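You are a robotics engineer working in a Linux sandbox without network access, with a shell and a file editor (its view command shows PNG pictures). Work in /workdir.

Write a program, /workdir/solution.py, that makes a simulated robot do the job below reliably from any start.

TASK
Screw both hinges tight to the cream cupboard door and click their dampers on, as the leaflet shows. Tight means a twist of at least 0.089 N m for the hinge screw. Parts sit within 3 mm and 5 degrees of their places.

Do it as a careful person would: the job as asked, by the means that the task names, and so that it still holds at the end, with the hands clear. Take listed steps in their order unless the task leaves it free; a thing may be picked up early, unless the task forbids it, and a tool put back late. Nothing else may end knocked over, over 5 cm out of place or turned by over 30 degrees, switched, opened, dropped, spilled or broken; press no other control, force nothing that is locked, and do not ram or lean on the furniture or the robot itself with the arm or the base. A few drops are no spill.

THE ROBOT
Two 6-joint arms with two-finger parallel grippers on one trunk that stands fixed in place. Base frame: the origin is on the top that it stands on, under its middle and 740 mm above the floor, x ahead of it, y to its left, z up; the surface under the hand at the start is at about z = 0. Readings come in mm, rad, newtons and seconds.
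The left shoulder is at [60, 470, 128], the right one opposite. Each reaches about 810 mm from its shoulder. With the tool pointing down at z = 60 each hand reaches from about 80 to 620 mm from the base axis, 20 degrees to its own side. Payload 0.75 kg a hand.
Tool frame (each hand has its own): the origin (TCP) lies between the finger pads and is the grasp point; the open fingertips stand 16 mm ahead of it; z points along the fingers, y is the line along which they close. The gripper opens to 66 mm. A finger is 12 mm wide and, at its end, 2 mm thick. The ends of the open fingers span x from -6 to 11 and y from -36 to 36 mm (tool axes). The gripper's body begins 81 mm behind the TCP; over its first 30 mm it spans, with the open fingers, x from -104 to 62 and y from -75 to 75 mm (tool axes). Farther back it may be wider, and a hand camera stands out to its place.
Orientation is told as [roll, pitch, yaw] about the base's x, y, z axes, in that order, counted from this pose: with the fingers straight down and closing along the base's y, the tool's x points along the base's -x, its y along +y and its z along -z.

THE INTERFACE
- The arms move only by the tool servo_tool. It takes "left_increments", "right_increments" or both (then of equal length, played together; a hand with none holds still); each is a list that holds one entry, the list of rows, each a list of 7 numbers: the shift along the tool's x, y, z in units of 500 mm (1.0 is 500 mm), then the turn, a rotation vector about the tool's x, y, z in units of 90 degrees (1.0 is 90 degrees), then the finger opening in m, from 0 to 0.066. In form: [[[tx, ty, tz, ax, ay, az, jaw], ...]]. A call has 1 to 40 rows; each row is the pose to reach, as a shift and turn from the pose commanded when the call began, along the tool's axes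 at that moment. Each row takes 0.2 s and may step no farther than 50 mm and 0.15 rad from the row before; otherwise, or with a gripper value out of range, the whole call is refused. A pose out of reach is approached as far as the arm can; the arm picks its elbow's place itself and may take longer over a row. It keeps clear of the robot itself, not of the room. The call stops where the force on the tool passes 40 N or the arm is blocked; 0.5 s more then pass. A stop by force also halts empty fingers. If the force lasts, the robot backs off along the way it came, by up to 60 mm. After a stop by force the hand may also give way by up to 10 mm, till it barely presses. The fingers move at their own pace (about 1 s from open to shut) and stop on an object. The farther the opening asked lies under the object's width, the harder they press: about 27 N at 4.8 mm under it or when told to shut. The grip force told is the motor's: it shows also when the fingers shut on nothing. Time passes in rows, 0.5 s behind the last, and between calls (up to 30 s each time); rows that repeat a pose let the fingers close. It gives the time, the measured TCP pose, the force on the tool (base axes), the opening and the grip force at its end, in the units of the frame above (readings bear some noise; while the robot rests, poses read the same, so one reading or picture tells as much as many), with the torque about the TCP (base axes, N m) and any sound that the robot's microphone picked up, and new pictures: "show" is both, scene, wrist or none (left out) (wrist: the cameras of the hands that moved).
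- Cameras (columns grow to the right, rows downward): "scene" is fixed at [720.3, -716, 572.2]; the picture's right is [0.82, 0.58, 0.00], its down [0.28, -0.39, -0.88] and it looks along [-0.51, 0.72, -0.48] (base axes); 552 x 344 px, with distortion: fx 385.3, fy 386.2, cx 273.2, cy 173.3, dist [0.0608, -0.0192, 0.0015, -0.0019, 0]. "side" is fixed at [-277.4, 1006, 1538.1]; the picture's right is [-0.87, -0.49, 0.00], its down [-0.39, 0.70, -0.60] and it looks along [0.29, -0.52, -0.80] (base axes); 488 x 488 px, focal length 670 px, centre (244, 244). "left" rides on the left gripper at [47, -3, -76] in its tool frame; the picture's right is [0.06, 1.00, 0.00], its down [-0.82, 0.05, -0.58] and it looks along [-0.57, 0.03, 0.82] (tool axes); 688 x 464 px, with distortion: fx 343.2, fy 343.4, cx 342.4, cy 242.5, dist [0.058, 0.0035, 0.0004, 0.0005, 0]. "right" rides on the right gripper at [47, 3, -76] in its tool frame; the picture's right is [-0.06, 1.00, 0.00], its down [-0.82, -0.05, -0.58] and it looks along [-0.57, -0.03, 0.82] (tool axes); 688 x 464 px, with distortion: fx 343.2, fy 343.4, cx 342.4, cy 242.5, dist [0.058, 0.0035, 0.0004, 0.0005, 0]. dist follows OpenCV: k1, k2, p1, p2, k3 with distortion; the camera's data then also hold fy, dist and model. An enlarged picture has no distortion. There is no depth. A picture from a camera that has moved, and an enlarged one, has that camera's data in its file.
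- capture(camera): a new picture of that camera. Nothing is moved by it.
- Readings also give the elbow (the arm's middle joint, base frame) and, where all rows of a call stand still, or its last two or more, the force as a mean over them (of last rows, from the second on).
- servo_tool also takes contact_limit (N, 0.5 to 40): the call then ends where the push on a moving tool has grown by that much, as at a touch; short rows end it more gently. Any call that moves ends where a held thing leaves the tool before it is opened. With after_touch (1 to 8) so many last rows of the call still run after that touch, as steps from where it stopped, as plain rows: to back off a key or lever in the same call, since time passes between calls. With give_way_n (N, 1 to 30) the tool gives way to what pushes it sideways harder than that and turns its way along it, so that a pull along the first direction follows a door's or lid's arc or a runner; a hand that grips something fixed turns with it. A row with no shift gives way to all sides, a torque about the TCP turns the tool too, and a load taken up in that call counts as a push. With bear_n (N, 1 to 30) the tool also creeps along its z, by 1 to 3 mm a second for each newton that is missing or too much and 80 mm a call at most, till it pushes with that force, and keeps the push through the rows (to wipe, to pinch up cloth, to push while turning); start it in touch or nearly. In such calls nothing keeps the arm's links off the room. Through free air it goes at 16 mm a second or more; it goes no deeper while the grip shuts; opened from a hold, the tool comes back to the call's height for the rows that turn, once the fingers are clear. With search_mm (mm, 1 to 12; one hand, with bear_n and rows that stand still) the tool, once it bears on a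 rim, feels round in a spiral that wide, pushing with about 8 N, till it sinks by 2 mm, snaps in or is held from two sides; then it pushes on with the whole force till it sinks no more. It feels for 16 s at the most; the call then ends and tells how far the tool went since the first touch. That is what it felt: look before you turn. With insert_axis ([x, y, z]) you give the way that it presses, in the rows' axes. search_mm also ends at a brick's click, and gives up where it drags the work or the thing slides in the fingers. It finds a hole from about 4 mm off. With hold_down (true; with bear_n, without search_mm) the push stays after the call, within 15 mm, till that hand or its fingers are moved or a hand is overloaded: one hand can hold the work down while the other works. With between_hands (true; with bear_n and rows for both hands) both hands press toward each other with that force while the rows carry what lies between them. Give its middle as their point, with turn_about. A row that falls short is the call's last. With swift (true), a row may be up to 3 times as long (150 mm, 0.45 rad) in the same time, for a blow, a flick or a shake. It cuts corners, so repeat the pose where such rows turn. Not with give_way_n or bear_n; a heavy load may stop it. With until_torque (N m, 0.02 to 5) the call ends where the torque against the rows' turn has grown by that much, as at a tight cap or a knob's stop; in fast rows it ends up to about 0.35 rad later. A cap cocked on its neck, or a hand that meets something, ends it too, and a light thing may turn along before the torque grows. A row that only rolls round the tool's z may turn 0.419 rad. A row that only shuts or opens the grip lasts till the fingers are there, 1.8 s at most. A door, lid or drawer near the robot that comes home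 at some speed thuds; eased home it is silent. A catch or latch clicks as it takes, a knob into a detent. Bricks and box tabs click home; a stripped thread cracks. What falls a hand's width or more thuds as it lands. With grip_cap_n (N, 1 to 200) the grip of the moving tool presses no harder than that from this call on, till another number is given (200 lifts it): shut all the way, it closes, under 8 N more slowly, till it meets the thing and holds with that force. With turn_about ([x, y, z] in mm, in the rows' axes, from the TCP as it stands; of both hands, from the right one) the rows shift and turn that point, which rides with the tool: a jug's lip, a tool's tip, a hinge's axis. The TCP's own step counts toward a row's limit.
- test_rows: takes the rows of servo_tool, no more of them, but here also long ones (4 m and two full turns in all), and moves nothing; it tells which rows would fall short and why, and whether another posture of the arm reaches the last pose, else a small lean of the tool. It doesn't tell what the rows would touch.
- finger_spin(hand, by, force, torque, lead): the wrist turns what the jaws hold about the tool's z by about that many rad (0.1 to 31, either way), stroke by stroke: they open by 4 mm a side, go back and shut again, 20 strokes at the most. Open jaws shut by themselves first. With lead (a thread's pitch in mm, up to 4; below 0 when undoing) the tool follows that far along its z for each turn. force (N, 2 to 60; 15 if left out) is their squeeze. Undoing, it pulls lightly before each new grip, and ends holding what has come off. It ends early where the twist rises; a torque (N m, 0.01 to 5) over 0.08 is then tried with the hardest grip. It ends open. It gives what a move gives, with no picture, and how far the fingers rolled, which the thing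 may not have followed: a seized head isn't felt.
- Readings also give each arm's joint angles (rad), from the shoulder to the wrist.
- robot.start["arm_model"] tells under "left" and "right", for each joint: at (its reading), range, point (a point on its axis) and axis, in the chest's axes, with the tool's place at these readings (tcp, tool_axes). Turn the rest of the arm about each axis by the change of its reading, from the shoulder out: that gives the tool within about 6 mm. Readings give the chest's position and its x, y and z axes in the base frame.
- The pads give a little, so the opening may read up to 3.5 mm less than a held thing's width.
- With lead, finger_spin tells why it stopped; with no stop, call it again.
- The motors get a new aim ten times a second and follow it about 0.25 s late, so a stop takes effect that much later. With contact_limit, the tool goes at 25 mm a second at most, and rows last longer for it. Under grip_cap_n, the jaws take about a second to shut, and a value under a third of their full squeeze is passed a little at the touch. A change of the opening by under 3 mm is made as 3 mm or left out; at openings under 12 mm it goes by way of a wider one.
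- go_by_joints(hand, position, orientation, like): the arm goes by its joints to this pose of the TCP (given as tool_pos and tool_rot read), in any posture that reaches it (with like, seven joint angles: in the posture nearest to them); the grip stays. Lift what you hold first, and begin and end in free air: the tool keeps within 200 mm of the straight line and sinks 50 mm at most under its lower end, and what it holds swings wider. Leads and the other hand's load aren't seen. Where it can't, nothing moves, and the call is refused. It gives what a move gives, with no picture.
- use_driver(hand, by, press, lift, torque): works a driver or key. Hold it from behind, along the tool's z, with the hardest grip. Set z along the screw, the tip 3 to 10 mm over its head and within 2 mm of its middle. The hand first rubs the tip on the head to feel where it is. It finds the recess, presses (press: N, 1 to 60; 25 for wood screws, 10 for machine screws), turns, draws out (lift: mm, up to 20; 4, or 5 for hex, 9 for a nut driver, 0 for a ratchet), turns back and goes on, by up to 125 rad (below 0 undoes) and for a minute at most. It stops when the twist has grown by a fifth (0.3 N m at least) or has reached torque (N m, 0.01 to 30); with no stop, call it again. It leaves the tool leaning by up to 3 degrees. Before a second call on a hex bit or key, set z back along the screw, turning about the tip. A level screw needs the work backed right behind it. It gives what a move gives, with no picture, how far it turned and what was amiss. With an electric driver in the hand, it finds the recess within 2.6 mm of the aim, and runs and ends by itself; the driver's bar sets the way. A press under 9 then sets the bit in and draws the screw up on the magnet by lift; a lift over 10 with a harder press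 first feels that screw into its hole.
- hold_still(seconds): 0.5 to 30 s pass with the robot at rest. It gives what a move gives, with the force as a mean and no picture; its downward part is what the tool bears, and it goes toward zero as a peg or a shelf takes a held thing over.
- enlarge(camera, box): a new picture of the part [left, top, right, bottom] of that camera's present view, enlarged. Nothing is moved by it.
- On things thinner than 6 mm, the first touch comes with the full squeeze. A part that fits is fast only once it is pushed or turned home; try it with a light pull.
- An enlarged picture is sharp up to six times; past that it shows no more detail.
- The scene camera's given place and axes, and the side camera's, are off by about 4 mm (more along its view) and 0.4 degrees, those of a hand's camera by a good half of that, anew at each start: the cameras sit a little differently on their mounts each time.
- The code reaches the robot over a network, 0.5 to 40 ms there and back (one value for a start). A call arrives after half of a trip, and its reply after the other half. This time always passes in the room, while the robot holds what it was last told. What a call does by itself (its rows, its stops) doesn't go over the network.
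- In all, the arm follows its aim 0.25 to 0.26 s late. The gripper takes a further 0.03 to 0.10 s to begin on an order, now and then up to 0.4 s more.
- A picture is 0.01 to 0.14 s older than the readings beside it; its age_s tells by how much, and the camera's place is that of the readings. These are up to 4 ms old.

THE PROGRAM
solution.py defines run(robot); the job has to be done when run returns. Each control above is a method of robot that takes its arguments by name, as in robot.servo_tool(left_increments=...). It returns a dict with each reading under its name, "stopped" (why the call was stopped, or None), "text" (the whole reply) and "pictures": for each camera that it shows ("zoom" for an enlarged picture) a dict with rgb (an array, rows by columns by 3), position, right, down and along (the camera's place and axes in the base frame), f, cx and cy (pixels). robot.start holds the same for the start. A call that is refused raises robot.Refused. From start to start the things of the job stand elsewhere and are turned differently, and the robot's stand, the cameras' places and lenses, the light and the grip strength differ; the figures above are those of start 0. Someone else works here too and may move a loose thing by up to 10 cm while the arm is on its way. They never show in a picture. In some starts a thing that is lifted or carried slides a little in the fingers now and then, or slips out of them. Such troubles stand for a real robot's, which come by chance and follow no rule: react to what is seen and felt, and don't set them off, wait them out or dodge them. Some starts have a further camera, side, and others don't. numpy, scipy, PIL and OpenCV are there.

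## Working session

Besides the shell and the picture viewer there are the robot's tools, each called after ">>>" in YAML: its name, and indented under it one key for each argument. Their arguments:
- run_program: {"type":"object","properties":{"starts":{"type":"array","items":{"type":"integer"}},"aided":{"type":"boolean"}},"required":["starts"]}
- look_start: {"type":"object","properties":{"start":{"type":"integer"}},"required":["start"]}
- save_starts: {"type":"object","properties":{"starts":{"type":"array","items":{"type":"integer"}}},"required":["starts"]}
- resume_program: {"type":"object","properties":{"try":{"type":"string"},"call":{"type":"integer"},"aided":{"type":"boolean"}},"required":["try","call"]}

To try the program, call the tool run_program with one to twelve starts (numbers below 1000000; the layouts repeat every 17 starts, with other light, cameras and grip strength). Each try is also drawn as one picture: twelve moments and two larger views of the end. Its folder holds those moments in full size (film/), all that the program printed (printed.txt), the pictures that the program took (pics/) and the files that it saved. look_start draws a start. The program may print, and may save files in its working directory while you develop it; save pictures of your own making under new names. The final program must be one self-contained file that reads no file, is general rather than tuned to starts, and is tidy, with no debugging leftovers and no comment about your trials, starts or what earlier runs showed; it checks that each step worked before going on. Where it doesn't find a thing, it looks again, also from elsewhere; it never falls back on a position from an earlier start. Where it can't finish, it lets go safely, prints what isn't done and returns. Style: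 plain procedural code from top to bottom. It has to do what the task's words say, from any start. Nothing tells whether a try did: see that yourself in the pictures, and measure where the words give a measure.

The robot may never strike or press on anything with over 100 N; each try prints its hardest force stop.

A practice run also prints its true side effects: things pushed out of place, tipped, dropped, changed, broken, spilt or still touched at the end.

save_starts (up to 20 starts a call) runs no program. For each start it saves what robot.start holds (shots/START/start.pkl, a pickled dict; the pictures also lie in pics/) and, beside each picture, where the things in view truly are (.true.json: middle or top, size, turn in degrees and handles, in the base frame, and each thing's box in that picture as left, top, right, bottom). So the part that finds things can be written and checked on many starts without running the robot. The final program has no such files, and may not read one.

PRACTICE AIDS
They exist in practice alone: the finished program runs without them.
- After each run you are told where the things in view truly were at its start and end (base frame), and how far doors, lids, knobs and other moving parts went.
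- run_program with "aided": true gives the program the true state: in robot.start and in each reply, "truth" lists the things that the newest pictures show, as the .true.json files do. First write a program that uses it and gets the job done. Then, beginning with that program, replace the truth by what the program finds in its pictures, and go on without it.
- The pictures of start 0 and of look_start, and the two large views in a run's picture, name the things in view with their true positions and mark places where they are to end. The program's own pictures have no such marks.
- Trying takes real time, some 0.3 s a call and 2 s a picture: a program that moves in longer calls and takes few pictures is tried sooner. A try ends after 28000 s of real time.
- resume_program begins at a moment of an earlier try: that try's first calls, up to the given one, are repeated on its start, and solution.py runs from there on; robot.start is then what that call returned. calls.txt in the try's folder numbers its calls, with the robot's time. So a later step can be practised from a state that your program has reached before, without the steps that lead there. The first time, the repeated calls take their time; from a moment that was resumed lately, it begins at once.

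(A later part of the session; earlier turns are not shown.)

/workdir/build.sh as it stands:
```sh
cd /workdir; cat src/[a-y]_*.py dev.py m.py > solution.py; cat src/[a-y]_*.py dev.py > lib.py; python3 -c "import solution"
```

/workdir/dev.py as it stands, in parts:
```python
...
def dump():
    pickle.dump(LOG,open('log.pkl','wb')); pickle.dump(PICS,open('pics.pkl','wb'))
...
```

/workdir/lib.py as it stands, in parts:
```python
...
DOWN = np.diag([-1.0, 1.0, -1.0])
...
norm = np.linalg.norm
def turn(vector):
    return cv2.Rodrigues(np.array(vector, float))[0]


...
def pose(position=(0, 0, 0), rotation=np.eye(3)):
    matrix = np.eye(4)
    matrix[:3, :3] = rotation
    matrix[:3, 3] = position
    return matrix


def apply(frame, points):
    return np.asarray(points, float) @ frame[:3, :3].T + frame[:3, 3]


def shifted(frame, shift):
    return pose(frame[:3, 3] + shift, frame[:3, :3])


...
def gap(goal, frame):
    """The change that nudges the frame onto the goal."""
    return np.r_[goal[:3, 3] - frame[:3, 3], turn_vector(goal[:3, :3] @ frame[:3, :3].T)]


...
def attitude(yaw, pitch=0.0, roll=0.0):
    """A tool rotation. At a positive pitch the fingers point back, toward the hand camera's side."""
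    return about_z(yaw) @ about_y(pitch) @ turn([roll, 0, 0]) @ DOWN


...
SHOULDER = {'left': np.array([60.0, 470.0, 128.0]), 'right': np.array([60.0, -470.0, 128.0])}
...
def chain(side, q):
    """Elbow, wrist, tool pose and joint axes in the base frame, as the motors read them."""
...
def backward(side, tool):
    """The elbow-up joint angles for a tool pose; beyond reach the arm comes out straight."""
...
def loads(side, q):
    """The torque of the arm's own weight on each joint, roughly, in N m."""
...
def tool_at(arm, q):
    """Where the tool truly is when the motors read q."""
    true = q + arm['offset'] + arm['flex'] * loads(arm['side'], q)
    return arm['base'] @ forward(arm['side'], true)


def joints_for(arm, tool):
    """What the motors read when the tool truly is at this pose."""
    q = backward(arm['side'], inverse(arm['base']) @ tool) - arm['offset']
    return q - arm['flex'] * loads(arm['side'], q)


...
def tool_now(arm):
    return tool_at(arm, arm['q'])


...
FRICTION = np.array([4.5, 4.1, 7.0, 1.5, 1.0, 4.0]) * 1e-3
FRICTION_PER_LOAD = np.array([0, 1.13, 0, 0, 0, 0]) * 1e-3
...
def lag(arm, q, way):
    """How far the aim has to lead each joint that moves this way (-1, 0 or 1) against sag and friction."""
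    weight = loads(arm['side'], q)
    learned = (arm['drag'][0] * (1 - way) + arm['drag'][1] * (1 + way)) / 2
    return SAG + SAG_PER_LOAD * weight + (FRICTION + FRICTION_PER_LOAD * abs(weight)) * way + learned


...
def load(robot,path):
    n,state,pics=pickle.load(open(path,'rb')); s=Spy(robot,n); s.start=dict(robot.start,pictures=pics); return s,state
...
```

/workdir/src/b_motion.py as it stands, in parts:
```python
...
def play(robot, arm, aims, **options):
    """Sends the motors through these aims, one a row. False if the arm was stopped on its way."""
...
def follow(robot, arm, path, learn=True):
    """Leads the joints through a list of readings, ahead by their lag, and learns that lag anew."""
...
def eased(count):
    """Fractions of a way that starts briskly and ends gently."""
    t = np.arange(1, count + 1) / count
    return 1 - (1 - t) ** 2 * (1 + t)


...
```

```bash
cd /workdir; cat > t.py <<'E'
from lib import *
import sys
L=pickle.load(open(sys.argv[1]+'/log.pkl','rb')); h=sys.argv[2]; a,b=int(sys.argv[3]),int(sys.argv[4])
cmd=None;q0=None
for n,name,k,r in L:
    if name=='go_by_joints' and k['hand']==h: cmd=pose(k['position'],Rotation.from_euler('xyz',k['orientation']).as_matrix()@DOWN)
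    if name=='servo_tool' and h+'_increments' in k and cmd is not None:
        w=np.array(k[h+'_increments'][0][-1]); cmd=cmd@pose(w[:3]*500,turn(w[3:6]*np.pi/2))
        q=backward(h,pose(r[h+'_tool_pos'],Rotation.from_euler('xyz',r[h+'_tool_rot']).as_matrix()@DOWN)); qc=backward(h,cmd)
        if a<=n<=b: print(n,len(k[h+'_increments'][0]),'dq',' '.join('%6.1f'%x for x in (q-q0)*1000),'| lag',' '.join('%6.1f'%x for x in (qc-q)*1000),'| g',loads(h,q)[1:5].round(1))
        q0=q
E
python3 t.py runs/011_start6 right 122 222
```

```text
122 4 dq    0.7   -0.6   10.5   -1.2  -10.0   78.2 | lag    4.7   -8.9   -9.9    3.7    5.1    9.6 | g [9.  3.7 0.1 0.1]
123 2 dq   -0.4    1.1   -2.0    3.6    1.3    4.0 | lag   -0.2   -5.1  -27.3    1.8    9.0   10.6 | g [9.  3.7 0.1 0.1]
124 2 dq    0.4    2.0   -3.9   -4.4    6.1    1.0 | lag   -1.0   -3.1  -29.8    0.6    9.3    0.9 | g [9.  3.7 0.1 0.1]
125 2 dq   -0.4    0.0   -1.1    2.0    0.0   -0.8 | lag   -0.2   -0.8  -35.2    3.9   12.3    2.7 | g [9.  3.7 0.1 0.1]
126 2 dq    0.4    7.1  -14.0   -0.8    6.3    2.3 | lag   -1.0   -5.5  -27.6    5.5    8.9   -0.4 | g [9.  3.7 0.1 0.1]
127 1 dq   -0.4    0.4   -1.1    1.5   10.5   -0.8 | lag   -0.2  -22.4  -16.6   -2.5    1.7    2.7 | g [9.  3.7 0.1 0. ]
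128 1 dq    0.1   -0.9    1.7   -0.0   -5.8    0.2 | lag   -0.8  -21.1  -19.4   -4.0    1.1    1.7 | g [9.  3.7 0.1 0. ]
129 1 dq   -0.2    0.2   -0.7    0.0    0.5   -0.2 | lag   -0.5  -22.2  -17.0   -6.1   -1.7    2.1 | g [9.  3.7 0.1 0. ]
130 1 dq    0.3   -0.6    0.6   -8.3   -7.5   -0.4 | lag   -0.9  -21.5  -18.3    0.6    4.1    2.3 | g [9.  3.7 0.1 0.1]
131 1 dq    0.2    0.6   -5.5    9.7   12.1    0.5 | lag   -0.8  -22.7  -12.2    0.3   -3.6    1.5 | g [9.  3.7 0.1 0. ]
132 2 dq   -0.3   -0.1   -0.1    1.0   -2.8   -0.4 | lag   -0.3  -43.0    4.2   -4.1   -8.8    2.4 | g [9.  3.7 0.1 0.1]
133 1 dq   -0.1   -1.1    1.2   -7.1   -9.2   -1.0 | lag   -0.5  -23.0  -14.5   -1.6    6.5    2.9 | g [9.  3.7 0.1 0.1]
134 1 dq   -0.3   -0.7    1.2    1.4    9.4    3.4 | lag   -0.3  -23.4  -14.5    2.0    2.4    9.7 | g [9.  3.7 0.1 0.1]
135 1 dq    0.5    0.7   -2.0   -1.2    2.9    0.6 | lag   -1.1  -24.8  -11.3    4.7   -6.5    1.2 | g [9.  3.7 0.1 0. ]
136 1 dq   -0.1   -0.2   -1.8    6.8  -10.5   -1.1 | lag   -0.5  -23.9  -11.5   -1.0    3.3    2.8 | g [9.  3.7 0.1 0.1]
137 1 dq    0.0    0.5   -1.2   -3.8    9.2    0.5 | lag   -0.7  -24.6  -12.1   -3.4    5.7    1.2 | g [9.  3.7 0.1 0.1]
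138 4 dq    0.3    4.5   35.5   -3.2  -36.1    0.2 | lag   -0.9   -7.9   -5.4    4.7    3.4    1.5 | g [9.  3.7 0.1 0. ]
139 2 dq   -0.6   -6.1  -21.5   10.0   11.2   -2.1 | lag   -0.0  -38.9  -11.5   -1.3   -3.1    3.8 | g [9.  3.7 0.1 0.1]
140 2 dq    0.1    8.4   18.0   -7.7   -9.5    1.1 | lag   -0.7  -10.7   -3.5   -0.5    1.1    0.7 | g [9.  3.7 0.1 0. ]
141 2 dq    0.2   -6.7    2.8    3.6   -0.8    1.4 | lag   -0.8  -38.7  -15.4   -0.5    1.1    0.3 | g [9.  3.7 0.1 0.1]
142 1 dq   -0.2   -1.9   -1.1   -5.0    3.0   -1.5 | lag   -0.4  -22.2  -11.5    0.1   -4.7    3.2 | g [9.  3.7 0.1 0.1]
143 1 dq   -0.1    1.5   -3.4   -0.4   -5.9   -0.0 | lag   -0.5  -25.6   -9.2    2.5   -1.5    1.8 | g [9.  3.7 0.1 0.1]
144 1 dq    0.0    0.2    0.6    0.2    0.6    0.0 | lag   -0.6  -24.3  -13.2    4.5    4.5    1.7 | g [9.  3.7 0.1 0.1]
145 1 dq   -0.4   -1.5    2.6    2.0    2.8   -0.7 | lag   -0.2  -22.6  -15.2    4.3    4.7    2.5 | g [9.  3.7 0.1 0.1]
146 1 dq    0.5   -1.3    1.9    5.4   -2.8    1.6 | lag   -1.1  -22.8  -14.5    0.1    1.4    0.2 | g [9.  3.7 0.1 0.1]
147 2 dq    0.0    3.6   -4.6   -2.4   -0.9   -0.6 | lag   -0.6   -7.4  -22.4   -0.6    9.5    2.4 | g [9.  3.7 0.1 0.1]
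148 2 dq   -0.2    1.7   -0.5    0.7    8.0   -1.4 | lag   -0.4   -7.8  -12.4   -1.8    5.3    3.1 | g [9.  3.7 0.1 0.1]
149 1 dq   -0.3   -0.2   -3.3   -1.2    5.2    1.8 | lag   -0.3  -23.0   -9.6   -3.4   -7.0   -0.0 | g [9.  3.7 0.1 0. ]
150 1 dq    0.3   -0.3   -0.1   -0.8   -5.2    0.5 | lag   -1.0  -22.9  -12.8   -3.3   -4.1    1.2 | g [9.  3.7 0.1 0.1]
151 1 dq   -0.1   -1.3    2.2   -6.1   -2.9   -1.0 | lag   -0.5  -21.9  -15.0    1.7    7.7    2.8 | g [9.  3.7 0.1 0.1]
152 1 dq   -0.1    1.4   -3.4    2.3   12.4   -0.7 | lag   -0.5  -24.7   -9.4    4.0   -3.8    2.4 | g [9.  3.7 0.1 0. ]
153 1 dq   -0.1   -0.2   -1.8    6.6   -6.8    0.8 | lag   -0.5  -23.1  -11.0    0.0   -5.7    0.9 | g [9.  3.7 0.1 0.1]
154 4 dq   -0.1   11.8   11.7    2.1  -23.2   -2.7 | lag   -0.6  -13.0    7.1   -3.8  -10.3    4.5 | g [9.1 3.7 0.1 0.1]
155 1 dq    0.6    0.4    5.2   -7.7    6.3    3.1 | lag   -1.2  -26.5  -13.6   -0.4   -1.1   -1.4 | g [9.1 3.7 0.1 0. ]
156 1 dq   -0.0   -0.9   -3.7   -1.5   -5.2    0.2 | lag   -0.6  -25.2   -4.8    2.6  -11.0    1.5 | g [9.1 3.7 0.1 0.1]
157 1 dq    0.1    1.0   -1.9    0.0    0.8    0.0 | lag   -0.7  -27.1   -6.6    4.6    1.0    1.7 | g [9.1 3.7 0.1 0.1]
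158 1 dq   -0.6   -0.6    0.7    2.7    3.1   -1.1 | lag   -0.0  -25.5   -9.2    3.8    1.8    2.9 | g [9.1 3.7 0.1 0. ]
159 1 dq    0.1    0.3   -0.9    0.0    0.6    0.1 | lag   -0.7  -26.4   -7.6    5.0    1.7    1.7 | g [9.1 3.7 0.1 0. ]
160 15 dq  -26.7 -366.4  718.8  178.2 -965.5 -1206.6 | lag   -7.0  -32.3   -2.4    1.2   -1.5   -6.3 | g [ 7.3  3.6 -0.   0.4]
161 1 dq   -0.9   -0.2   -0.0   -2.6    6.8   -6.0 | lag   -0.1  -20.5  -11.4   -2.9   -4.5    7.8 | g [ 7.3  3.6 -0.   0.4]
162 1 dq    0.5    0.0   -0.5  -13.6   -3.1   14.5 | lag   -1.5  -20.7  -10.9   16.1   -9.7  -12.8 | g [ 7.3  3.6 -0.   0.4]
163 1 dq   -0.1   -0.3   -0.2   21.5  -13.2  -13.2 | lag   -0.9  -20.4  -11.2   -2.5    2.6   -2.4 | g [ 7.3  3.6 -0.   0.4]
164 1 dq   -0.4    0.3   -0.4   -7.2    8.4    4.2 | lag   -0.6  -21.0  -11.1   -4.2    2.5   10.1 | g [ 7.3  3.6 -0.   0.4]
165 1 dq    0.6   -1.0    2.5   -4.6    4.9   -1.4 | lag   -1.7  -19.7  -14.0    3.0    1.5   -5.4 | g [ 7.3  3.6 -0.   0.4]
166 1 dq   -0.9    0.3   -0.7    4.9    1.1   -2.0 | lag   -0.1  -21.0  -10.8   -1.9   -7.4    4.3 | g [ 7.3  3.6 -0.   0.4]
167 1 dq    1.4   -0.3   -0.7   -4.9   -9.9    6.1 | lag   -2.4  -20.4  -10.7    6.4   -0.6  -14.2 | g [ 7.3  3.6 -0.   0.4]
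168 1 dq   -0.9   -0.2    0.7   -4.3    5.5  -10.2 | lag   -0.2  -20.5  -12.1    1.3    2.6    8.1 | g [ 7.3  3.6 -0.   0.4]
169 1 dq    0.4    0.4   -0.6   12.4    3.7    7.0 | lag   -1.4  -21.1  -10.9    2.5   -3.2    4.6 | g [ 7.3  3.6 -0.   0.4]
170 1 dq   -0.3    0.2   -1.0   -6.3    1.9   -1.1 | lag   -0.7  -20.9  -10.4   -0.0   -6.0   -2.5 | g [ 7.3  3.6 -0.   0.4]
171 1 dq    0.3   -0.6    1.0    1.8   -1.0    2.0 | lag   -1.4  -20.1  -12.4    2.9   -6.6   -5.5 | g [ 7.3  3.6 -0.   0.4]
172 1 dq   -0.1   -0.7   -1.2  -10.4   -3.8    0.8 | lag   -1.0  -20.0  -10.2    8.4   -5.7   -4.3 | g [ 7.3  3.6 -0.   0.4]
173 1 dq   -0.5    0.5    0.6   12.3    2.9   -2.8 | lag   -0.5  -21.2  -12.0    1.2    1.0   -0.8 | g [ 7.3  3.6 -0.   0.4]
174 4 dq    0.1   14.0   12.0   13.7  -17.2  -25.0 | lag   -1.1   -6.6   -9.4   -7.9   -3.4    5.8 | g [ 7.3  3.6 -0.   0.4]
175 2 dq    0.7    3.4  -10.5  -10.3    1.6   23.6 | lag   -1.7   -8.1  -21.5    2.8    2.4    1.9 | g [ 7.3  3.6 -0.   0.4]
176 1 dq   -1.2   -1.2    0.9   -9.3    8.4    3.0 | lag    0.2  -18.9  -15.4    7.6   -1.6   -5.2 | g [ 7.3  3.6 -0.   0.4]
177 1 dq    1.0    0.6   -0.2    0.2   -4.7   -4.1 | lag   -2.1  -20.6  -14.3    9.2   -4.5  -14.8 | g [ 7.3  3.6 -0.   0.4]
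178 1 dq   -0.3    0.4   -1.5    2.0    1.4   -0.4 | lag   -0.7  -20.5  -13.1    7.5   -4.1   -5.9 | g [ 7.3  3.6 -0.   0.4]
179 1 dq    0.1   -0.4    0.3    0.5   -0.9   -0.4 | lag   -1.1  -19.7  -14.8   10.9    1.3   -5.9 | g [ 7.3  3.6 -0.   0.4]
180 1 dq   -0.3   -0.1    0.3   23.3    6.0  -14.2 | lag   -0.8  -20.0  -14.8   -9.2   -3.5    7.9 | g [ 7.3  3.6 -0.   0.4]
181 1 dq   -0.2    0.3   -1.9   -3.4   -7.0    5.8 | lag   -0.8  -20.4  -12.7   -4.6   -3.1    6.1 | g [ 7.3  3.6 -0.   0.4]
182 1 dq    0.6   -0.1    0.5  -10.9    8.5    5.1 | lag   -1.6  -20.0  -15.0   -0.4   -4.8    5.5 | g [ 7.3  3.6 -0.   0.4]
183 1 dq    0.6    0.1   -1.0   -5.0    0.4    7.5 | lag   -1.6  -20.2  -13.5   -0.9   -8.8    1.6 | g [ 7.3  3.6 -0.   0.4]
184 1 dq   -0.5    0.0   -0.4   -9.6   -3.4   -1.4 | lag   -0.5  -20.1  -14.2    3.7   -7.4   -3.8 | g [ 7.3  3.6 -0.   0.4]
185 1 dq   -0.8    0.1   -0.8    5.0   -0.9   -6.7 | lag   -0.2  -20.2  -13.8    3.6   -3.2    1.5 | g [ 7.3  3.6 -0.   0.4]
186 2 dq    1.5   -0.3    2.2    2.1  -11.9    2.9 | lag   -2.5  -19.8   -3.2    8.6   -2.1   -8.1 | g [ 7.3  3.6 -0.   0.4]
187 2 dq   -0.3   -0.0    6.4   -8.7   -0.5    3.8 | lag   -0.8  -20.1   -6.5   21.6    3.0  -19.4 | g [ 7.3  3.6 -0.   0.4]
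188 2 dq   -0.5   -0.4   -2.3   32.0    4.6  -29.4 | lag   -0.5  -19.6  -22.0   -4.0    2.6    4.8 | g [ 7.3  3.6 -0.   0.4]
189 1 dq   -0.1   -0.2   -0.1   -6.2   -2.1   17.1 | lag   -0.9  -19.9  -13.9   -6.9    2.7    9.0 | g [ 7.3  3.6 -0.   0.4]
190 1 dq    0.4   -0.0    0.1   -5.3   -0.7    5.2 | lag   -1.4  -20.0  -14.1   -7.5    5.6    8.3 | g [ 7.3  3.6 -0.   0.4]
191 1 dq   -0.3    0.3   -0.8   -9.9    8.4    1.0 | lag   -0.7  -20.4  -13.2   -5.1   -0.6   10.3 | g [ 7.3  3.6 -0.   0.4]
192 1 dq   -0.0   -0.2   -0.4   -3.6   -0.7    5.8 | lag   -1.0  -19.9  -13.6    9.7   -5.3   -5.4 | g [ 7.3  3.6 -0.   0.4]
193 1 dq    0.5   -0.2   -0.1   -1.0   -3.8    3.2 | lag   -1.6  -19.8  -13.9   15.3   -3.4  -17.1 | g [ 7.3  3.6 -0.   0.4]
194 4 dq   -1.2   16.2    4.5   43.2  -23.7  -45.7 | lag    0.1   -9.8   -1.6  -12.1   -1.9   11.0 | g [ 7.4  3.5 -0.   0.4]
195 2 dq    0.9   -3.0    4.2  -29.3    6.8   28.7 | lag   -1.9  -31.8   -2.2   -0.6   -4.6    7.5 | g [ 7.3  3.5 -0.   0.4]
196 1 dq    0.0   -0.2    1.2   -4.0   -3.4    7.0 | lag   -1.1  -20.4  -12.6   13.5   -4.3   -7.9 | g [ 7.3  3.5 -0.   0.4]
197 1 dq   -0.6   -0.1    0.1    5.1   -0.5   -4.3 | lag   -0.5  -20.5  -11.5   13.0   -6.5  -13.0 | g [ 7.3  3.5 -0.   0.4]
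198 1 dq   -0.1   -0.6    0.7    0.9   -1.0   -0.8 | lag   -1.0  -20.0  -12.0   16.4   -7.3  -18.9 | g [ 7.3  3.5 -0.   0.4]
199 1 dq    0.8   -0.2   -0.1   14.4   -9.6  -16.2 | lag   -1.8  -20.3  -11.3    5.7    0.4   -8.8 | g [ 7.3  3.5 -0.   0.4]
200 1 dq   -0.5    0.5   -1.0  -24.6    4.0   23.7 | lag   -0.6  -21.1  -10.3    8.2    0.7   -1.9 | g [ 7.3  3.5 -0.   0.4]
201 2 dq    0.7    1.9   -0.4   21.6    1.9  -21.1 | lag   -1.8   -9.3  -10.9    1.5    3.7   -4.3 | g [ 7.4  3.5 -0.   0.4]
202 1 dq   -0.4   -0.1   -0.1    2.3    4.7   -2.6 | lag   -0.6  -20.6  -11.2  -14.0    1.0   20.1 | g [ 7.3  3.5 -0.   0.4]
203 1 dq    0.3   -0.1   -0.3   -3.5    0.0    5.2 | lag   -1.4  -20.6  -11.1  -14.2   -1.1   18.6 | g [ 7.3  3.5 -0.   0.4]
204 1 dq   -0.7    0.0    0.9  -19.4   -1.2   15.6 | lag   -0.4  -20.7  -12.3   -3.7   -0.7   12.0 | g [ 7.3  3.5 -0.   0.4]
205 1 dq   -0.4    0.1   -0.7    5.9    1.4   -3.2 | lag   -0.7  -20.8  -10.6    7.3   -3.4   -9.7 | g [ 7.3  3.5 -0.   0.4]
206 1 dq    0.1    0.0   -0.5   -0.4    0.4    0.5 | lag   -1.2  -20.8  -10.9   13.6   -4.5  -17.0 | g [ 7.3  3.5 -0.   0.4]
207 1 dq    0.5   -0.3    1.1   19.2   -2.7  -19.6 | lag   -1.6  -20.4  -12.4   -1.0   -2.3   -2.5 | g [ 7.3  3.5 -0.   0.4]
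208 1 dq   -0.2   -0.0    0.2   -1.0   -2.3    2.5 | lag   -0.8  -20.7  -11.5  -18.1    1.1   23.5 | g [ 7.3  3.5 -0.   0.4]
209 1 dq    0.2    0.8   -2.3  -24.1   10.3   23.5 | lag   -1.2  -21.5   -9.1    1.0   -8.1    4.9 | g [ 7.4  3.5 -0.   0.4]
210 1 dq   -0.3   -1.1    1.7   18.2   -5.0  -20.0 | lag   -0.7  -19.6  -13.1   -4.4   -4.5    2.0 | g [ 7.3  3.5 -0.   0.4]
211 1 dq    0.3   -0.1   -0.2   -3.1   -1.0    6.5 | lag   -1.3  -20.6  -11.2   -9.3   -5.8   13.7 | g [ 7.3  3.5 -0.   0.4]
212 1 dq    0.0   -0.2   -0.1   -0.1    0.3    0.1 | lag   -1.0  -20.5  -11.2  -14.0   -6.7   16.0 | g [ 7.3  3.5 -0.   0.4]
213 1 dq   -0.3    0.2   -0.6  -22.9   -0.3   19.1 | lag   -0.7  -20.9  -10.8    4.4   -7.0   -1.0 | g [ 7.3  3.5 -0.   0.4]
214 1 dq    0.4   -0.4    0.4   13.1   -0.8  -15.7 | lag   -1.4  -20.3  -11.7    4.8   -5.6   -6.0 | g [ 7.3  3.5 -0.   0.4]
215 1 dq   -0.1    0.2   -0.1   -6.5   -0.6   12.4 | lag   -0.9  -20.9  -11.3   13.6   -4.7  -11.0 | g [ 7.3  3.5 -0.   0.4]
216 1 dq    0.4   -0.5    1.4   -3.9   -3.4    4.0 | lag   -1.4  -20.2  -12.7   24.6   -0.3  -22.8 | g [ 7.3  3.5 -0.   0.4]
217 1 dq   -0.4    0.8   -2.7   41.2   -1.6  -39.5 | lag   -0.7  -21.5   -8.6  -11.8    2.5   12.1 | g [ 7.4  3.5 -0.   0.4]
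218 1 dq   -0.8   -0.7    1.1  -20.9   12.9   21.3 | lag   -0.3  -20.0  -12.5   -1.6   -2.6    3.5 | g [ 7.3  3.5 -0.   0.4]
219 1 dq    0.8   -0.1    0.4   -1.2   -6.3  -11.1 | lag   -1.8  -20.6  -11.7   -1.7   -4.4    0.4 | g [ 7.3  3.5 -0.   0.4]
220 1 dq    0.1    0.3   -1.3   -5.8    0.4    7.1 | lag   -1.1  -21.0  -10.0   -0.6   -5.3   12.0 | g [ 7.3  3.5 -0.   0.4]
221 1 dq    0.2   -0.2   -0.0   -1.2    0.9   18.4 | lag   -1.2  -20.5  -11.3    6.1   -1.3   -0.7 | g [ 7.3  3.5 -0.   0.4]
222 18 dq   -2.4  668.9 -1386.7 -184.3 1317.5 1180.1 | lag   -6.3   21.1 -103.9   -2.4   52.1    7.1 | g [10.   3.7  0.1  0.1]
```

```bash
cd /workdir; cat > m.py <<'E'
def swing(robot,arm,goal):
    q=joints_for(arm,goal); d=q-arm['q']
    n=int(max(abs(d).max()/.09,norm(gap(goal,tool_now(arm))[:3])/30))+2
    return follow(robot,arm,[arm['q']+d*t for t in eased(n)])
def run(robot):
    robot,arms=load(robot,'/workdir/runs/011_start6/cal.pkl')
    try: main(robot,arms)
    finally: dump()
def f(v): return ' '.join('%5.1f'%x for x in v*1000)
def main(robot,arms):
    arm=arms['right']; rng=np.random.default_rng(0)
    G=pose([-94,-90,80],attitude(0)); swing(robot,arm,shifted(G,[0,0,150])); swing(robot,arm,G)
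    q0=joints_for(arm,G); a0=q0+lag(arm,q0,np.zeros(6))
    play(robot,arm,[a0]*5)
    for j in(4,3):
      for d in(3,6,-6,-3,10,0):
        a=a0+np.eye(6)[j]*d/1000; o=[]
        for k in range(4): play(robot,arm,[a]); o.append((arm['q']-q0)[j])
        print('step',j,d,f(np.array(o)))
    for amp,n,hold in((30,1,1),(30,2,1),(30,4,1),(45,3,1),(20,2,1)):
        way=np.array([1,1,1,-1,-1,1.]); E=[];P=[]
        fr=(FRICTION+FRICTION_PER_LOAD*abs(loads('right',q0)))*way
        A=amp/1000*np.array([.5,.6,.6,1,1,1])
        for k in range(6):
            d=rng.normal(0,.002,6); a=a0+d
            back=a-way*A-fr
            play(robot,arm,[back]*2+[a+fr-way*A*(1-(i+1)/n) for i in range(n)]+[a+fr]*hold)
            E.append(arm['q']-q0-d); P.append(apply(tool_now(arm),[0,0,16])-apply(tool_at(arm,q0+d),[0,0,16]))
        play(robot,arm,[arm['aim']]*4); late=arm['q']-q0-d-E[-1]
        print('stroke',amp,n,'mean',f(np.mean(E,0)),'sd',f(np.std(E,0)),'tip sd',np.std(P,0),'late',f(late))
E
sh build.sh
```

```text
(no output)
```

>>> resume_program:
  try: "011_start6"
  call: 229

```text
start 6: the program ran to its end; ended at 375 s after 86 calls; force stops 0; side effects: none; picture: runs/012_start6/film.png
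truly, at the start (base frame, mm): cup hinge middle [524.0, 346.0, 11.0], turned -81.0 degrees; cup hinge middle [234.0, 77.0, 11.0], turned 119.0 degrees; hinge damper middle [221.0, 215.0, 9.0], turned 54.0 degrees; hinge screw middle [215.0, -134.0, 3.0], turned -92.0 degrees; hinge screw middle [284.0, -38.0, 4.0], turned -102.0 degrees; hinge damper middle [490.0, 447.0, 9.0], turned 102.0 degrees; hinge screw middle [177.0, -38.0, 4.0], turned -159.0 degrees; hinge screw middle [89.0, -168.0, 3.0], turned 180.0 degrees; cupboard door middle [430.0, 30.0, 9.0], turned -90.0 degrees; electric cross screwdriver middle [466.0, -263.0, 159.0], turned -100.0 degrees; way bar (green end pushed in: it drives in; red: o middle [462.0, -262.0, 108.0], slid to 5.0 (shut -5.0, open 5.0); cross screwdriver middle [452.0, -346.0, 101.0], turned -100.0 degrees; tool block middle [460.0, -306.0, 35.0], turned -100.0 degrees; leaflet middle [707.0, 92.0, 133.0], turned -90.0 degrees
truly, at the end (base frame, mm): cup hinge middle [524.0, 346.0, 11.0], turned -81.0 degrees; cup hinge middle [234.0, 77.0, 11.0], turned 119.0 degrees; hinge damper middle [221.0, 215.0, 9.0], turned 54.0 degrees; hinge screw middle [215.0, -134.0, 3.0], turned -92.0 degrees; hinge screw middle [284.0, -38.0, 4.0], turned -102.0 degrees; hinge damper middle [490.0, 447.0, 9.0], turned 102.0 degrees; hinge screw middle [177.0, -38.0, 4.0], turned -159.0 degrees; hinge screw middle [89.0, -168.0, 3.0], turned 180.0 degrees; cupboard door middle [430.0, 30.0, 9.0], turned -90.0 degrees; way bar (green end pushed in: it drives in; red: o middle [462.0, -262.0, 108.0], slid to 5.0 (shut -5.0, open 5.0); electric cross screwdriver middle [466.0, -263.0, 159.0], turned -100.0 degrees; tool block middle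 [460.0, -306.0, 35.0], turned -100.0 degrees; cross screwdriver middle [452.0, -346.0, 101.0], turned -100.0 degrees; leaflet middle [707.0, 92.0, 133.0], turned -90.0 degrees
truly, parts that move: way bar (green end pushed in: it drives in; red: o slides from -5 (shut) to 5 (open) mm: 5 at the start, 5 to 5 on the way, 5 at the end
step 4 3   9.4  10.0  10.3   8.8
step 4 6   5.7   5.8   5.8   5.8
step 4 -6  -5.2  -5.2  -5.0  -5.0
step 4 -3  -5.0  -4.8  -4.8  -4.7
step 4 10  13.3  13.3  13.9  14.4
step 4 0  -0.5  -0.5  -0.5  -0.7
step 3 3   2.5   2.5   2.5   2.5
step 3 6   2.5   2.4   2.4   2.4
step 3 -6  -2.7  -3.6  -3.6  -3.6
step 3 -3  -3.6  -3.6  -3.6  -3.6
step 3 10   7.8   7.8   7.8   7.8
step 3 0   3.2   2.0   2.0   2.0
stroke 30 1 mean  -0.9  -3.3   0.3   2.4  -1.5  -2.8 sd   1.9   2.6   2.1   1.8   2.6   2.7 tip sd [0.82 0.71 0.97] late   0.6   0.7   0.6  -0.6  -0.4   0.8
stroke 30 2 mean  -2.9   2.6  -8.8   2.6   5.3  -6.0 sd   1.8   2.3   4.9   2.8   4.4   4.3 tip sd [0.8  0.48 0.51] late   0.7   0.8  -0.2  -1.2   1.2   1.0
stroke 30 4 mean  -2.9   1.9  -4.0   4.5   1.8  -5.7 sd   1.2   2.3   3.6   2.3   3.8   3.3 tip sd [0.29 0.32 0.36] late   0.2  -0.3   1.9  -0.0  -1.6   0.3
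stroke 45 3 mean  -3.8  -0.3  -3.1   3.6   2.1  -9.3 sd   1.6   1.7   2.1   1.9   2.9   2.5 tip sd [0.54 0.71 0.53] late   0.1  -0.1   1.6  -0.0  -1.5   0.1
stroke 20 2 mean  -3.3   0.2  -1.2   2.0  -0.6  -6.3 sd   1.8   1.4   2.5   2.0   2.0   4.0 tip sd [0.74 0.41 0.33] late   0.4   1.2  -1.0  -0.4   2.0   0.5
```

```bash
cd /workdir; cat > t.py <<'E'
from lib import *
import sys
L=pickle.load(open('runs/011_start6/log.pkl','rb'))+pickle.load(open('runs/012_start6/log.pkl','rb')); h='right'; a,b=int(sys.argv[1]),int(sys.argv[2])
cmd=None;q0=None
for n,name,k,r in L:
    if name=='go_by_joints' and k['hand']==h: cmd=pose(k['position'],Rotation.from_euler('xyz',k['orientation']).as_matrix()@DOWN)
    if name=='servo_tool' and h+'_increments' in k and cmd is not None:
        w=np.array(k[h+'_increments'][0][-1]); cmd=cmd@pose(w[:3]*500,turn(w[3:6]*np.pi/2))
        M=pose(r[h+'_tool_pos'],Rotation.from_euler('xyz',r[h+'_tool_rot']).as_matrix()@DOWN)
        q=backward(h,M); qc=backward(h,cmd)
        e,wr,t,ax=chain(h,q); P=np.array([SHOULDER[h]]*2+[e]+[wr]*3)
        tau=np.cross(ax,(t[:3,3]-P)/1000)@np.array(r[h+'_ft_force'])+ax@np.array(r[h+'_moment'])
        if a<=n<=b and (n<230 or n%2 or n>280): print(n,'dq',' '.join('%5.1f'%x for x in (q-q0)*1000),'| lag',' '.join('%5.1f'%x for x in (qc-q)*1000),'| tau',' '.join('%5.2f'%x for x in tau),'| cart',gap(cmd,M)[:3].round(1),(gap(cmd,M)[3:]*1000).round(0))
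        q0=q
E
python3 t.py 232 293
```

```text
233 dq   0.0   0.0   0.0   0.0   0.0   0.0 | lag  -3.3 -16.4 -13.5   4.7  -4.5  -2.8 | tau  0.20  0.68  1.28  0.06  0.77  0.03 | cart [ 3.4  3.9 12.1] [ 31. -15.  -1.]
235 dq   0.0  -0.1  -0.2   0.0   0.3  -0.0 | lag  -3.3 -16.7 -12.2   4.7  -5.4  -2.7 | tau -0.59  1.20  1.44 -0.24  0.65  0.01 | cart [ 3.3  3.8 11.9] [ 31. -15.  -1.]
237 dq  -0.6  -0.3   0.0   2.3  -3.1  -1.2 | lag  -3.4 -16.0 -13.2   4.0   2.2  -2.8 | tau  0.30 -0.42 -0.82  0.08 -0.40  0.03 | cart [ 2.8  2.6 11.8] [ 25. -11.  -2.]
239 dq   0.0   0.0   0.0   0.0   0.0   0.0 | lag  -3.2 -16.2 -12.9   4.0   2.1  -2.6 | tau -0.05  0.19 -0.29 -0.09 -0.27  0.02 | cart [ 2.7  2.6 11.8] [ 25. -11.  -2.]
241 dq   0.4  -0.5   0.5   5.3 -11.0  -0.0 | lag  -3.6 -15.7 -13.4  -1.3   1.1  -2.6 | tau  0.14  0.19  0.22  0.04  0.14  0.11 | cart [ 3.9  2.2 11.8] [ 23. -16.  -1.]
243 dq  -0.2   0.2  -0.3   0.0   0.1  -0.2 | lag  -3.4 -15.8 -13.1  -1.3   1.0  -2.4 | tau  0.17 -0.07  0.01  0.07  0.09  0.09 | cart [ 3.8  2.2 11.8] [ 23. -16.  -1.]
245 dq   0.0   0.0   0.0   0.0   0.0   0.0 | lag  -3.4 -15.9 -13.0  -1.2   3.9  -4.4 | tau  0.43 -0.30 -0.17  0.18  0.07  0.09 | cart [ 3.5  1.7 11.8] [ 20. -15.   1.]
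247 dq   0.0   0.0   0.0   0.0   0.0   0.0 | lag  -3.3 -16.1 -12.7  -1.3   3.7  -4.2 | tau  0.29  0.23  0.08  0.06  0.02  0.07 | cart [ 3.4  1.7 11.8] [ 20. -15.   1.]
249 dq  -0.1   0.2  -0.8  -1.1  18.0  -1.9 | lag  -3.0 -16.5 -11.6  -0.2  -1.4  -2.2 | tau -0.19  1.64  4.23  0.02  2.57  0.02 | cart [ 3.5  2.5 11.6] [ 24. -16.  -1.]
251 dq  -0.1   0.4  -1.0   0.0   0.6  -0.1 | lag  -2.9 -15.9 -11.5  -0.2  -2.0  -2.0 | tau  0.26  0.93  2.76  0.21  1.71  0.05 | cart [ 3.5  2.6 11.3] [ 24. -16.  -1.]
253 dq  -0.2  -0.7   0.5  -0.6 -14.9   0.1 | lag  -2.8 -15.4 -11.3   0.4   2.4  -2.2 | tau -0.11 -0.23  0.42  0.05  0.50  0.07 | cart [ 2.8  1.9 11.1] [ 21. -13.  -1.]
255 dq   0.0   0.0   0.0   0.0   0.0   0.0 | lag  -2.5 -16.6  -9.3  -0.2   2.4  -1.7 | tau  0.11  0.02  0.19  0.09  0.21  0.06 | cart [ 2.5  1.5 11.1] [ 20. -13.  -1.]
257 dq  -0.2   0.2  -0.3   0.0   0.1  -0.2 | lag  -2.4 -16.9  -9.2   2.8   2.5  -1.6 | tau  0.62 -0.51 -0.69  0.24 -0.31  0.01 | cart [ 2.   1.8 11.1] [ 21. -11.  -2.]
259 dq  -0.1  -0.3   0.5   0.0  -0.2  -0.1 | lag  -2.3 -16.6  -9.7   2.8   2.7  -1.4 | tau -0.56 -0.17 -0.40 -0.22 -0.25  0.01 | cart [ 2.   1.9 11.1] [ 21. -11.  -2.]
261 dq   0.0   0.0   0.0   0.0   0.0   0.0 | lag  -2.3 -16.6  -9.7   5.8   2.7  -1.4 | tau -0.34  0.03  0.07 -0.13  0.02 -0.03 | cart [ 1.5  2.2 11.1] [23. -8. -2.]
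263 dq   0.0   0.0   0.0   0.0   0.0   0.0 | lag  -2.3 -16.7  -9.9   5.8   3.0  -1.5 | tau -0.43  0.05  0.01 -0.17 -0.05 -0.04 | cart [ 1.5  2.2 11.2] [23. -8. -2.]
265 dq   0.3  -0.1  -0.1  -5.2   0.4   1.7 | lag  -2.7 -16.4 -10.1  -1.0   2.8  -3.3 | tau  0.37 -0.63 -1.75  0.15 -1.03 -0.01 | cart [ 2.8  1.5 11.2] [ 19. -14.   1.]
267 dq   0.0   0.0   0.0   0.0   0.0   0.0 | lag  -2.6 -16.1 -10.7  -0.1   3.6  -3.4 | tau -0.13 -0.69 -1.46 -0.01 -0.79 -0.02 | cart [ 2.6  1.6 11.2] [ 19. -13.   1.]
269 dq   0.0   0.0   0.0   0.0   0.0   0.0 | lag  -2.6 -15.7 -11.7   2.9   4.2  -3.5 | tau  0.04 -0.41 -1.49  0.03 -0.93 -0.02 | cart [ 2.2  2.  11.3] [ 21. -10.   0.]
271 dq   0.0   0.1   0.2  -0.0  -0.3   0.0 | lag  -2.6 -15.8 -11.9   2.9   4.5  -3.5 | tau -0.12 -0.46 -0.71 -0.01 -0.31 -0.03 | cart [ 2.2  2.  11.4] [ 21. -10.   0.]
273 dq   0.2  -0.2   0.3  11.4   5.0  -0.9 | lag  -2.8 -15.7 -12.2   4.5  -0.6  -2.6 | tau -0.22  0.77  2.66 -0.09  1.69  0.07 | cart [ 2.6  3.1 11.4] [ 26. -12.  -1.]
275 dq   0.1   0.2  -0.7   0.0   0.5   0.1 | lag  -3.0 -16.2 -11.0   4.5  -1.3  -2.8 | tau  0.33  1.05  2.85  0.13  1.74  0.10 | cart [ 2.6  2.9 11.3] [ 26. -12.  -1.]
277 dq  -0.5  -1.4   2.1  -4.6  -1.3   0.8 | lag  -2.5 -15.3 -12.2  -0.9  -0.3  -3.5 | tau -0.27  0.66  1.01 -0.01  0.50 -0.02 | cart [ 3.3  2.5 11.3] [ 23. -16.   1.]
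279 dq   0.0   0.0   0.0   0.0   0.0   0.0 | lag  -2.6 -16.8  -9.6   0.3  -3.0  -3.9 | tau -0.10 -0.02  0.55  0.02  0.44  0.01 | cart [ 3.1  2.5 11.3] [ 25. -16.   1.]
281 dq  -2.1   4.9   4.0   2.6 -10.9  -2.5 | lag   4.2  -8.8  -5.3  -3.6   5.8   3.3 | tau  0.02 -1.72 -1.28 -0.03 -0.14 -0.12 | cart [-0.8  1.4  6. ] [ 5. -8.  2.]
282 dq   2.0  -2.9  -1.2  -3.4   5.3  -4.2 | lag   4.6  -3.8  -6.9  -3.0   0.4   6.9 | tau -0.50 -1.26 -0.84 -0.25 -0.05 -0.12 | cart [-0.3  2.6  3.9] [ 7. -8. -2.]
283 dq  -3.7  -2.4  -0.4   1.2  -2.4   2.9 | lag   1.0  -3.7  -7.5  -3.1   2.9   3.3 | tau -0.30 -1.86 -1.84 -0.16 -0.53 -0.12 | cart [1.  1.3 4.1] [ 5. -7. -2.]
284 dq   5.8   0.4   1.4   0.1   3.4   5.8 | lag   0.7  -1.6  -6.7   1.0  -0.8  -1.2 | tau -0.50 -1.99 -1.56 -0.22 -0.24 -0.11 | cart [0.7 2.  2.7] [ 8. -4.  2.]
285 dq  -1.3   0.8  -2.7  -1.8  -0.9  -7.8 | lag   2.9  -4.3  -5.2  -1.8   0.5   6.4 | tau -0.25 -1.96 -1.67 -0.14 -0.34 -0.12 | cart [-0.1  1.9  3.7] [ 7. -6. -3.]
286 dq  -6.7  -4.3   7.3   0.5  -3.7   4.2 | lag   5.8  -0.6 -11.4   0.7   5.6   2.4 | tau -0.12 -1.47 -1.49 -0.09 -0.45 -0.13 | cart [-1.4  3.4  3.6] [ 6. -3.  3.]
287 dq   0.6   0.7   0.6  -0.6  -0.4   0.8 | lag   5.2  -1.2 -12.0   1.3   6.0   1.6 | tau -0.14 -1.66 -1.38 -0.06 -0.26 -0.10 | cart [-1.2  3.4  4.1] [ 7. -3.  3.]
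288 dq   1.6   7.0 -11.2   3.4   6.6   0.5 | lag   4.4  -8.0   1.1  -0.3  -3.5   3.4 | tau -0.55 -1.84 -1.39 -0.27 -0.22 -0.12 | cart [-1.4  1.8  3.7] [ 9. -6.  1.]
289 dq   1.8   8.3 -11.7  -3.8  14.1  -3.3 | lag   6.6 -14.5  11.8  -0.0 -12.2   7.6 | tau -0.60 -1.92 -1.30 -0.28 -0.14 -0.12 | cart [-2.8  1.7  3.8] [13. -8. -1.]
290 dq  -1.2  -3.8   8.5   5.3  -8.7 -10.4 | lag   8.6  -9.7   3.6  -7.1  -6.4  15.4 | tau -0.59 -1.55 -1.58 -0.26 -0.46 -0.10 | cart [-2.   2.3  3.8] [  7. -13.  -5.]
291 dq  -1.9  -3.4   6.5  -1.2  -4.8  10.5 | lag   4.3  -8.1  -2.8  -2.1  -3.9   2.2 | tau -0.32 -0.91  0.11 -0.10  0.45 -0.12 | cart [-0.4  2.6  4.9] [ 11. -10.   3.]
292 dq   2.0  -1.3  -0.7  -6.0   1.5  -2.4 | lag   4.0  -9.9   0.5   1.5  -2.4   5.5 | tau -0.38 -0.66  0.38 -0.15  0.57 -0.09 | cart [-1.5  1.9  4.8] [11. -5. -2.]
293 dq   4.6   3.0   0.7   1.1  -5.3   1.4 | lag   3.4  -7.9  -2.4  -3.0   2.3   5.9 | tau -0.24 -1.60 -1.48 -0.17 -0.34 -0.15 | cart [-0.6  1.1  4.7] [ 5. -7. -2.]
```

```bash
cd /workdir; cat > t2.py <<'E'
from lib import *
L=pickle.load(open('runs/012_start6/log.pkl','rb')); h='right'
for n,name,k,r in L:
    if 232<=n<=256 or 271<n<278: print(n,r['time'],r['right_tool_pos'],np.degrees(r['right_tool_rot']),np.degrees(r['right_joint angles']).round(1),r['right_ft_force'],r['right_moment'],np.array(k['right_increments'][0][-1])[:6]*[500,500,500,1571,1571,1571])
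print(L[20][3]['text'])
E
python3 t2.py
```

```text
232 286.0 [334.3, -58.4, 82.5] [-0.92 -1.78  2.18] [57.1 30.4  0.  74.  -2.1 75.3 55.5] [-1.6, -3.4, -1.9] [-0.1, 0.02, -0.04] [-1.17  2.1   2.77  1.56  5.42  0.51]
233 286.8 [334.3, -58.4, 82.5] [-0.92 -1.78  2.18] [57.1 30.4  0.  74.  -2.1 75.3 55.5] [-2.3, -2.6, -0.9] [-0.1, -0.01, -0.03] [ 0.34 -0.49 -0.    2.47  1.71  0.  ]
234 287.5 [334.4, -58.3, 82.6] [-0.92 -1.78  2.18] [57.1 30.4  0.  74.  -2.1 75.3 55.5] [-2.0, -3.4, -0.4] [-0.11, -0.01, -0.01] [ 0.  0. -0. -0. -0.  0.]
235 288.2 [334.4, -58.3, 82.7] [-0.92 -1.78  2.18] [57.1 30.4  0.  74.  -2.1 75.3 55.5] [-0.6, -3.0, -2.0] [-0.09, 0.01, -0.01] [ 0.  0. -0. -0. -0.  0.]
236 288.9 [334.4, -58.2, 82.7] [-0.92 -1.89  2.18] [57.1 30.4  0.  74.  -2.1 75.3 55.5] [-2.0, -3.4, -1.5] [-0.11, 0.03, -0.01] [ 0.  0. -0. -0. -0.  0.]
237 289.6 [334.6, -57.6, 82.8] [-0.69 -1.89  2.18] [57.1 30.4  0.  74.  -2.1 75.2 55.5] [0.8, 2.4, 0.8] [-0.1, 0.01, -0.03] [ 0.34 -0.49 -0.    2.47  1.71  0.  ]
238 290.3 [334.7, -57.6, 82.8] [-0.69 -1.89  2.18] [57.1 30.4  0.  74.  -2.1 75.2 55.5] [1.1, 0.7, -0.2] [-0.16, 0.03, -0.01] [ 0. -0. -0.  0. -0. -0.]
239 291.0 [334.7, -57.6, 82.8] [-0.69 -1.89  2.18] [57.1 30.4  0.  74.  -2.  75.2 55.5] [1.0, 1.4, -0.4] [-0.1, -0.03, -0.02] [ 0. -0. -0.  0. -0. -0.]
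240 291.7 [334.7, -57.6, 82.8] [-0.69 -1.89  2.18] [57.1 30.4  0.  74.  -2.  75.2 55.5] [1.0, 1.0, -0.4] [-0.13, 0.0, -0.04] [ 0. -0. -0.  0. -0. -0.]
241 292.4 [334.8, -55.2, 82.9] [ 0.   -2.01  2.12] [57.1 30.4  0.  74.  -1.7 74.5 55.5] [-0.6, 0.0, -0.2] [-0.11, -0.03, -0.11] [-1.36  1.97 -0.01 -9.87 -6.83 -0.  ]
242 293.2 [334.8, -55.2, 82.9] [ 0.   -2.01  2.12] [57.1 30.4  0.  74.  -1.7 74.5 55.5] [-0.3, -0.1, 0.2] [-0.12, -0.02, -0.11] [-0.  0.  0. -0.  0. -0.]
243 293.9 [334.9, -55.2, 82.9] [ 0.   -2.01  2.12] [57.1 30.4  0.  74.  -1.7 74.5 55.5] [-0.5, 0.2, 0.3] [-0.09, -0.01, -0.09] [-0.  0.  0. -0.  0. -0.]
244 294.6 [334.9, -55.2, 82.9] [ 0.   -2.01  2.01] [57.1 30.4  0.  74.  -1.7 74.5 55.5] [-0.9, 0.0, 0.2] [-0.09, 0.01, -0.13] [-0.  0.  0. -0.  0. -0.]
245 295.3 [334.9, -55.2, 82.9] [ 0.   -2.01  2.01] [57.1 30.4  0.  74.  -1.7 74.5 55.4] [-0.8, 0.7, 0.8] [-0.11, 0.02, -0.09] [ 0.34 -0.49 -0.    2.47  1.71  0.  ]
246 296.0 [335.0, -55.2, 82.9] [ 0.   -2.01  2.01] [57.1 30.4  0.  74.  -1.7 74.5 55.4] [-1.0, 0.3, 0.2] [-0.11, 0.0, -0.12] [-0.  0.  0. -0. -0.  0.]
247 296.7 [335.0, -55.2, 82.9] [ 0.   -2.01  2.01] [57.1 30.4  0.  74.  -1.7 74.5 55.4] [-0.4, 0.7, -0.3] [-0.13, -0.03, -0.07] [-0.  0.  0. -0. -0.  0.]
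248 297.4 [335.1, -55.2, 82.9] [ 0.   -2.01  2.01] [57.1 30.4  0.  74.  -1.7 74.5 55.4] [-0.4, 1.2, 0.1] [-0.1, 0.01, -0.12] [-0.  0.  0. -0. -0.  0.]
249 298.1 [333.5, -58.2, 83.0] [-0.86 -1.49  2.12] [57.1 30.4  0.  73.9 -1.8 75.6 55.4] [-7.1, -11.3, -2.3] [0.09, -0.04, -0.02] [ 1.48 -2.14 -0.02 10.69  7.4   0.  ]
250 298.9 [333.4, -58.4, 83.2] [-0.86 -1.49  2.12] [57.1 30.4  0.  73.8 -1.8 75.7 55.4] [-4.2, -7.3, -1.0] [0.1, -0.04, -0.04] [ 0.  0. -0.  0.  0. -0.]
251 299.6 [333.5, -58.3, 83.3] [-0.86 -1.49  2.12] [57.1 30.4  0.  73.8 -1.8 75.7 55.4] [-5.6, -7.3, -1.3] [0.12, -0.04, -0.05] [ 0.  0. -0.  0.  0. -0.]
252 300.3 [333.5, -58.2, 83.4] [-0.86 -1.49  2.12] [57.1 30.4  0.  73.8 -1.8 75.8 55.4] [-5.9, -7.1, -1.4] [0.09, -0.05, -0.04] [ 0.  0. -0.  0.  0. -0.]
253 301.0 [335.2, -55.9, 83.6] [-0.17 -2.01  2.12] [57.1 30.4  0.  73.8 -1.8 74.9 55.4] [-1.1, -1.8, 0.8] [-0.04, 0.08, -0.07] [-1.14  1.64 -0.01 -8.22 -5.69 -0.  ]
254 301.7 [335.5, -55.5, 83.6] [-0.11 -2.01  2.12] [57.1 30.4  0.  73.8 -1.8 74.8 55.4] [-0.6, -0.4, 1.2] [-0.09, 0.08, -0.01] [-0.  0.  0. -0.  0. -0.]
255 302.4 [335.5, -55.5, 83.6] [-0.11 -2.01  2.12] [57.1 30.4  0.  73.8 -1.8 74.8 55.4] [-0.6, -0.3, 0.2] [-0.07, 0.06, -0.06] [-0.  0.  0. -0.  0. -0.]
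256 303.1 [335.5, -55.5, 83.5] [-0.11 -2.01  2.12] [57.1 30.4  0.  73.8 -1.8 74.8 55.4] [-1.2, -0.2, 0.4] [-0.06, 0.04, 0.0] [-0.  0.  0. -0.  0. -0.]
272 314.5 [336.3, -56.3, 83.3] [-0.29 -2.29  2.12] [57.1 30.4  0.  73.9 -2.1 74.7 55.4] [1.1, 1.1, 0.2] [0.03, 0.09, 0.05] [0. 0. 0. 0. 0. 0.]
273 315.2 [333.8, -56.0, 83.2] [-0.17 -1.6   2.01] [57.1 30.4  0.  73.9 -1.4 75.1 55.4] [-4.8, -7.8, -1.0] [0.07, -0.15, -0.07] [ 2.06  1.43 -0.02 -7.15 10.32  3.38]
274 316.0 [333.8, -55.9, 83.2] [-0.17 -1.6   2.01] [57.1 30.4  0.  73.8 -1.4 75.1 55.4] [-5.0, -6.0, -2.4] [0.07, -0.13, -0.09] [-0.  0.  0. -0. -0. -0.]
275 316.7 [333.8, -55.8, 83.3] [-0.17 -1.6   2.01] [57.1 30.4  0.  73.8 -1.4 75.1 55.4] [-5.8, -7.2, -1.5] [0.03, -0.14, -0.1] [-0.  0.  0. -0. -0. -0.]
276 317.4 [333.9, -55.7, 83.3] [-0.17 -1.6   2.01] [57.1 30.4  0.  73.8 -1.4 75.1 55.4] [-4.5, -6.1, -1.0] [-0.01, -0.1, -0.09] [-0.  0.  0. -0. -0. -0.]
277 318.1 [334.7, -56.5, 83.4] [-0.29 -1.83  2.01] [57.1 30.4  0.  73.8 -1.7 75.1 55.4] [-0.9, -2.4, -1.1] [0.05, 0.08, 0.02] [-1.59 -1.1  -0.01  5.5  -7.94 -2.6 ]
time: 298.9
left_tool_pos: [223.3, 326.2, 291.9]
left_tool_rot: [-0.082, 0.04, -0.013]
left_ft_force: [-0.2, 0.0, -0.2]
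left_mean force: [0.28, -0.02, 0.06]
left_moment: [-0.03, 0.0, -0.01]
left_grip_width: 65.5
left_gripper_force: 0.0
left_joint angles: [0.641, -0.457, 0.0, 1.801, 0.093, 1.78, 0.649]
left_elbow: [-2.9, 517.0, 424.0]
right_tool_pos: [333.4, -58.4, 83.2]
right_tool_rot: [-0.015, -0.026, 0.037]
right_ft_force: [-4.2, -7.3, -1.0]
right_mean force: [-6.29, -9.09, -1.75]
right_moment: [0.1, -0.04, -0.04]
right_grip_width: 65.7
right_gripper_force: 0.1
right_joint angles: [0.997, 0.531, 0.0, 1.288, -0.031, 1.321, 0.967]
right_elbow: [170.1, -300.1, 357.1]
right joints allow a turn about the tool's z of: [2.094, -4.014]
chest position: [0.0, 0.0, 127.9]
chest axes: [[1.0, 0.0, 0.0], [0.0, 1.0, 0.0], [0.0, 0.0, 1.0]]
```

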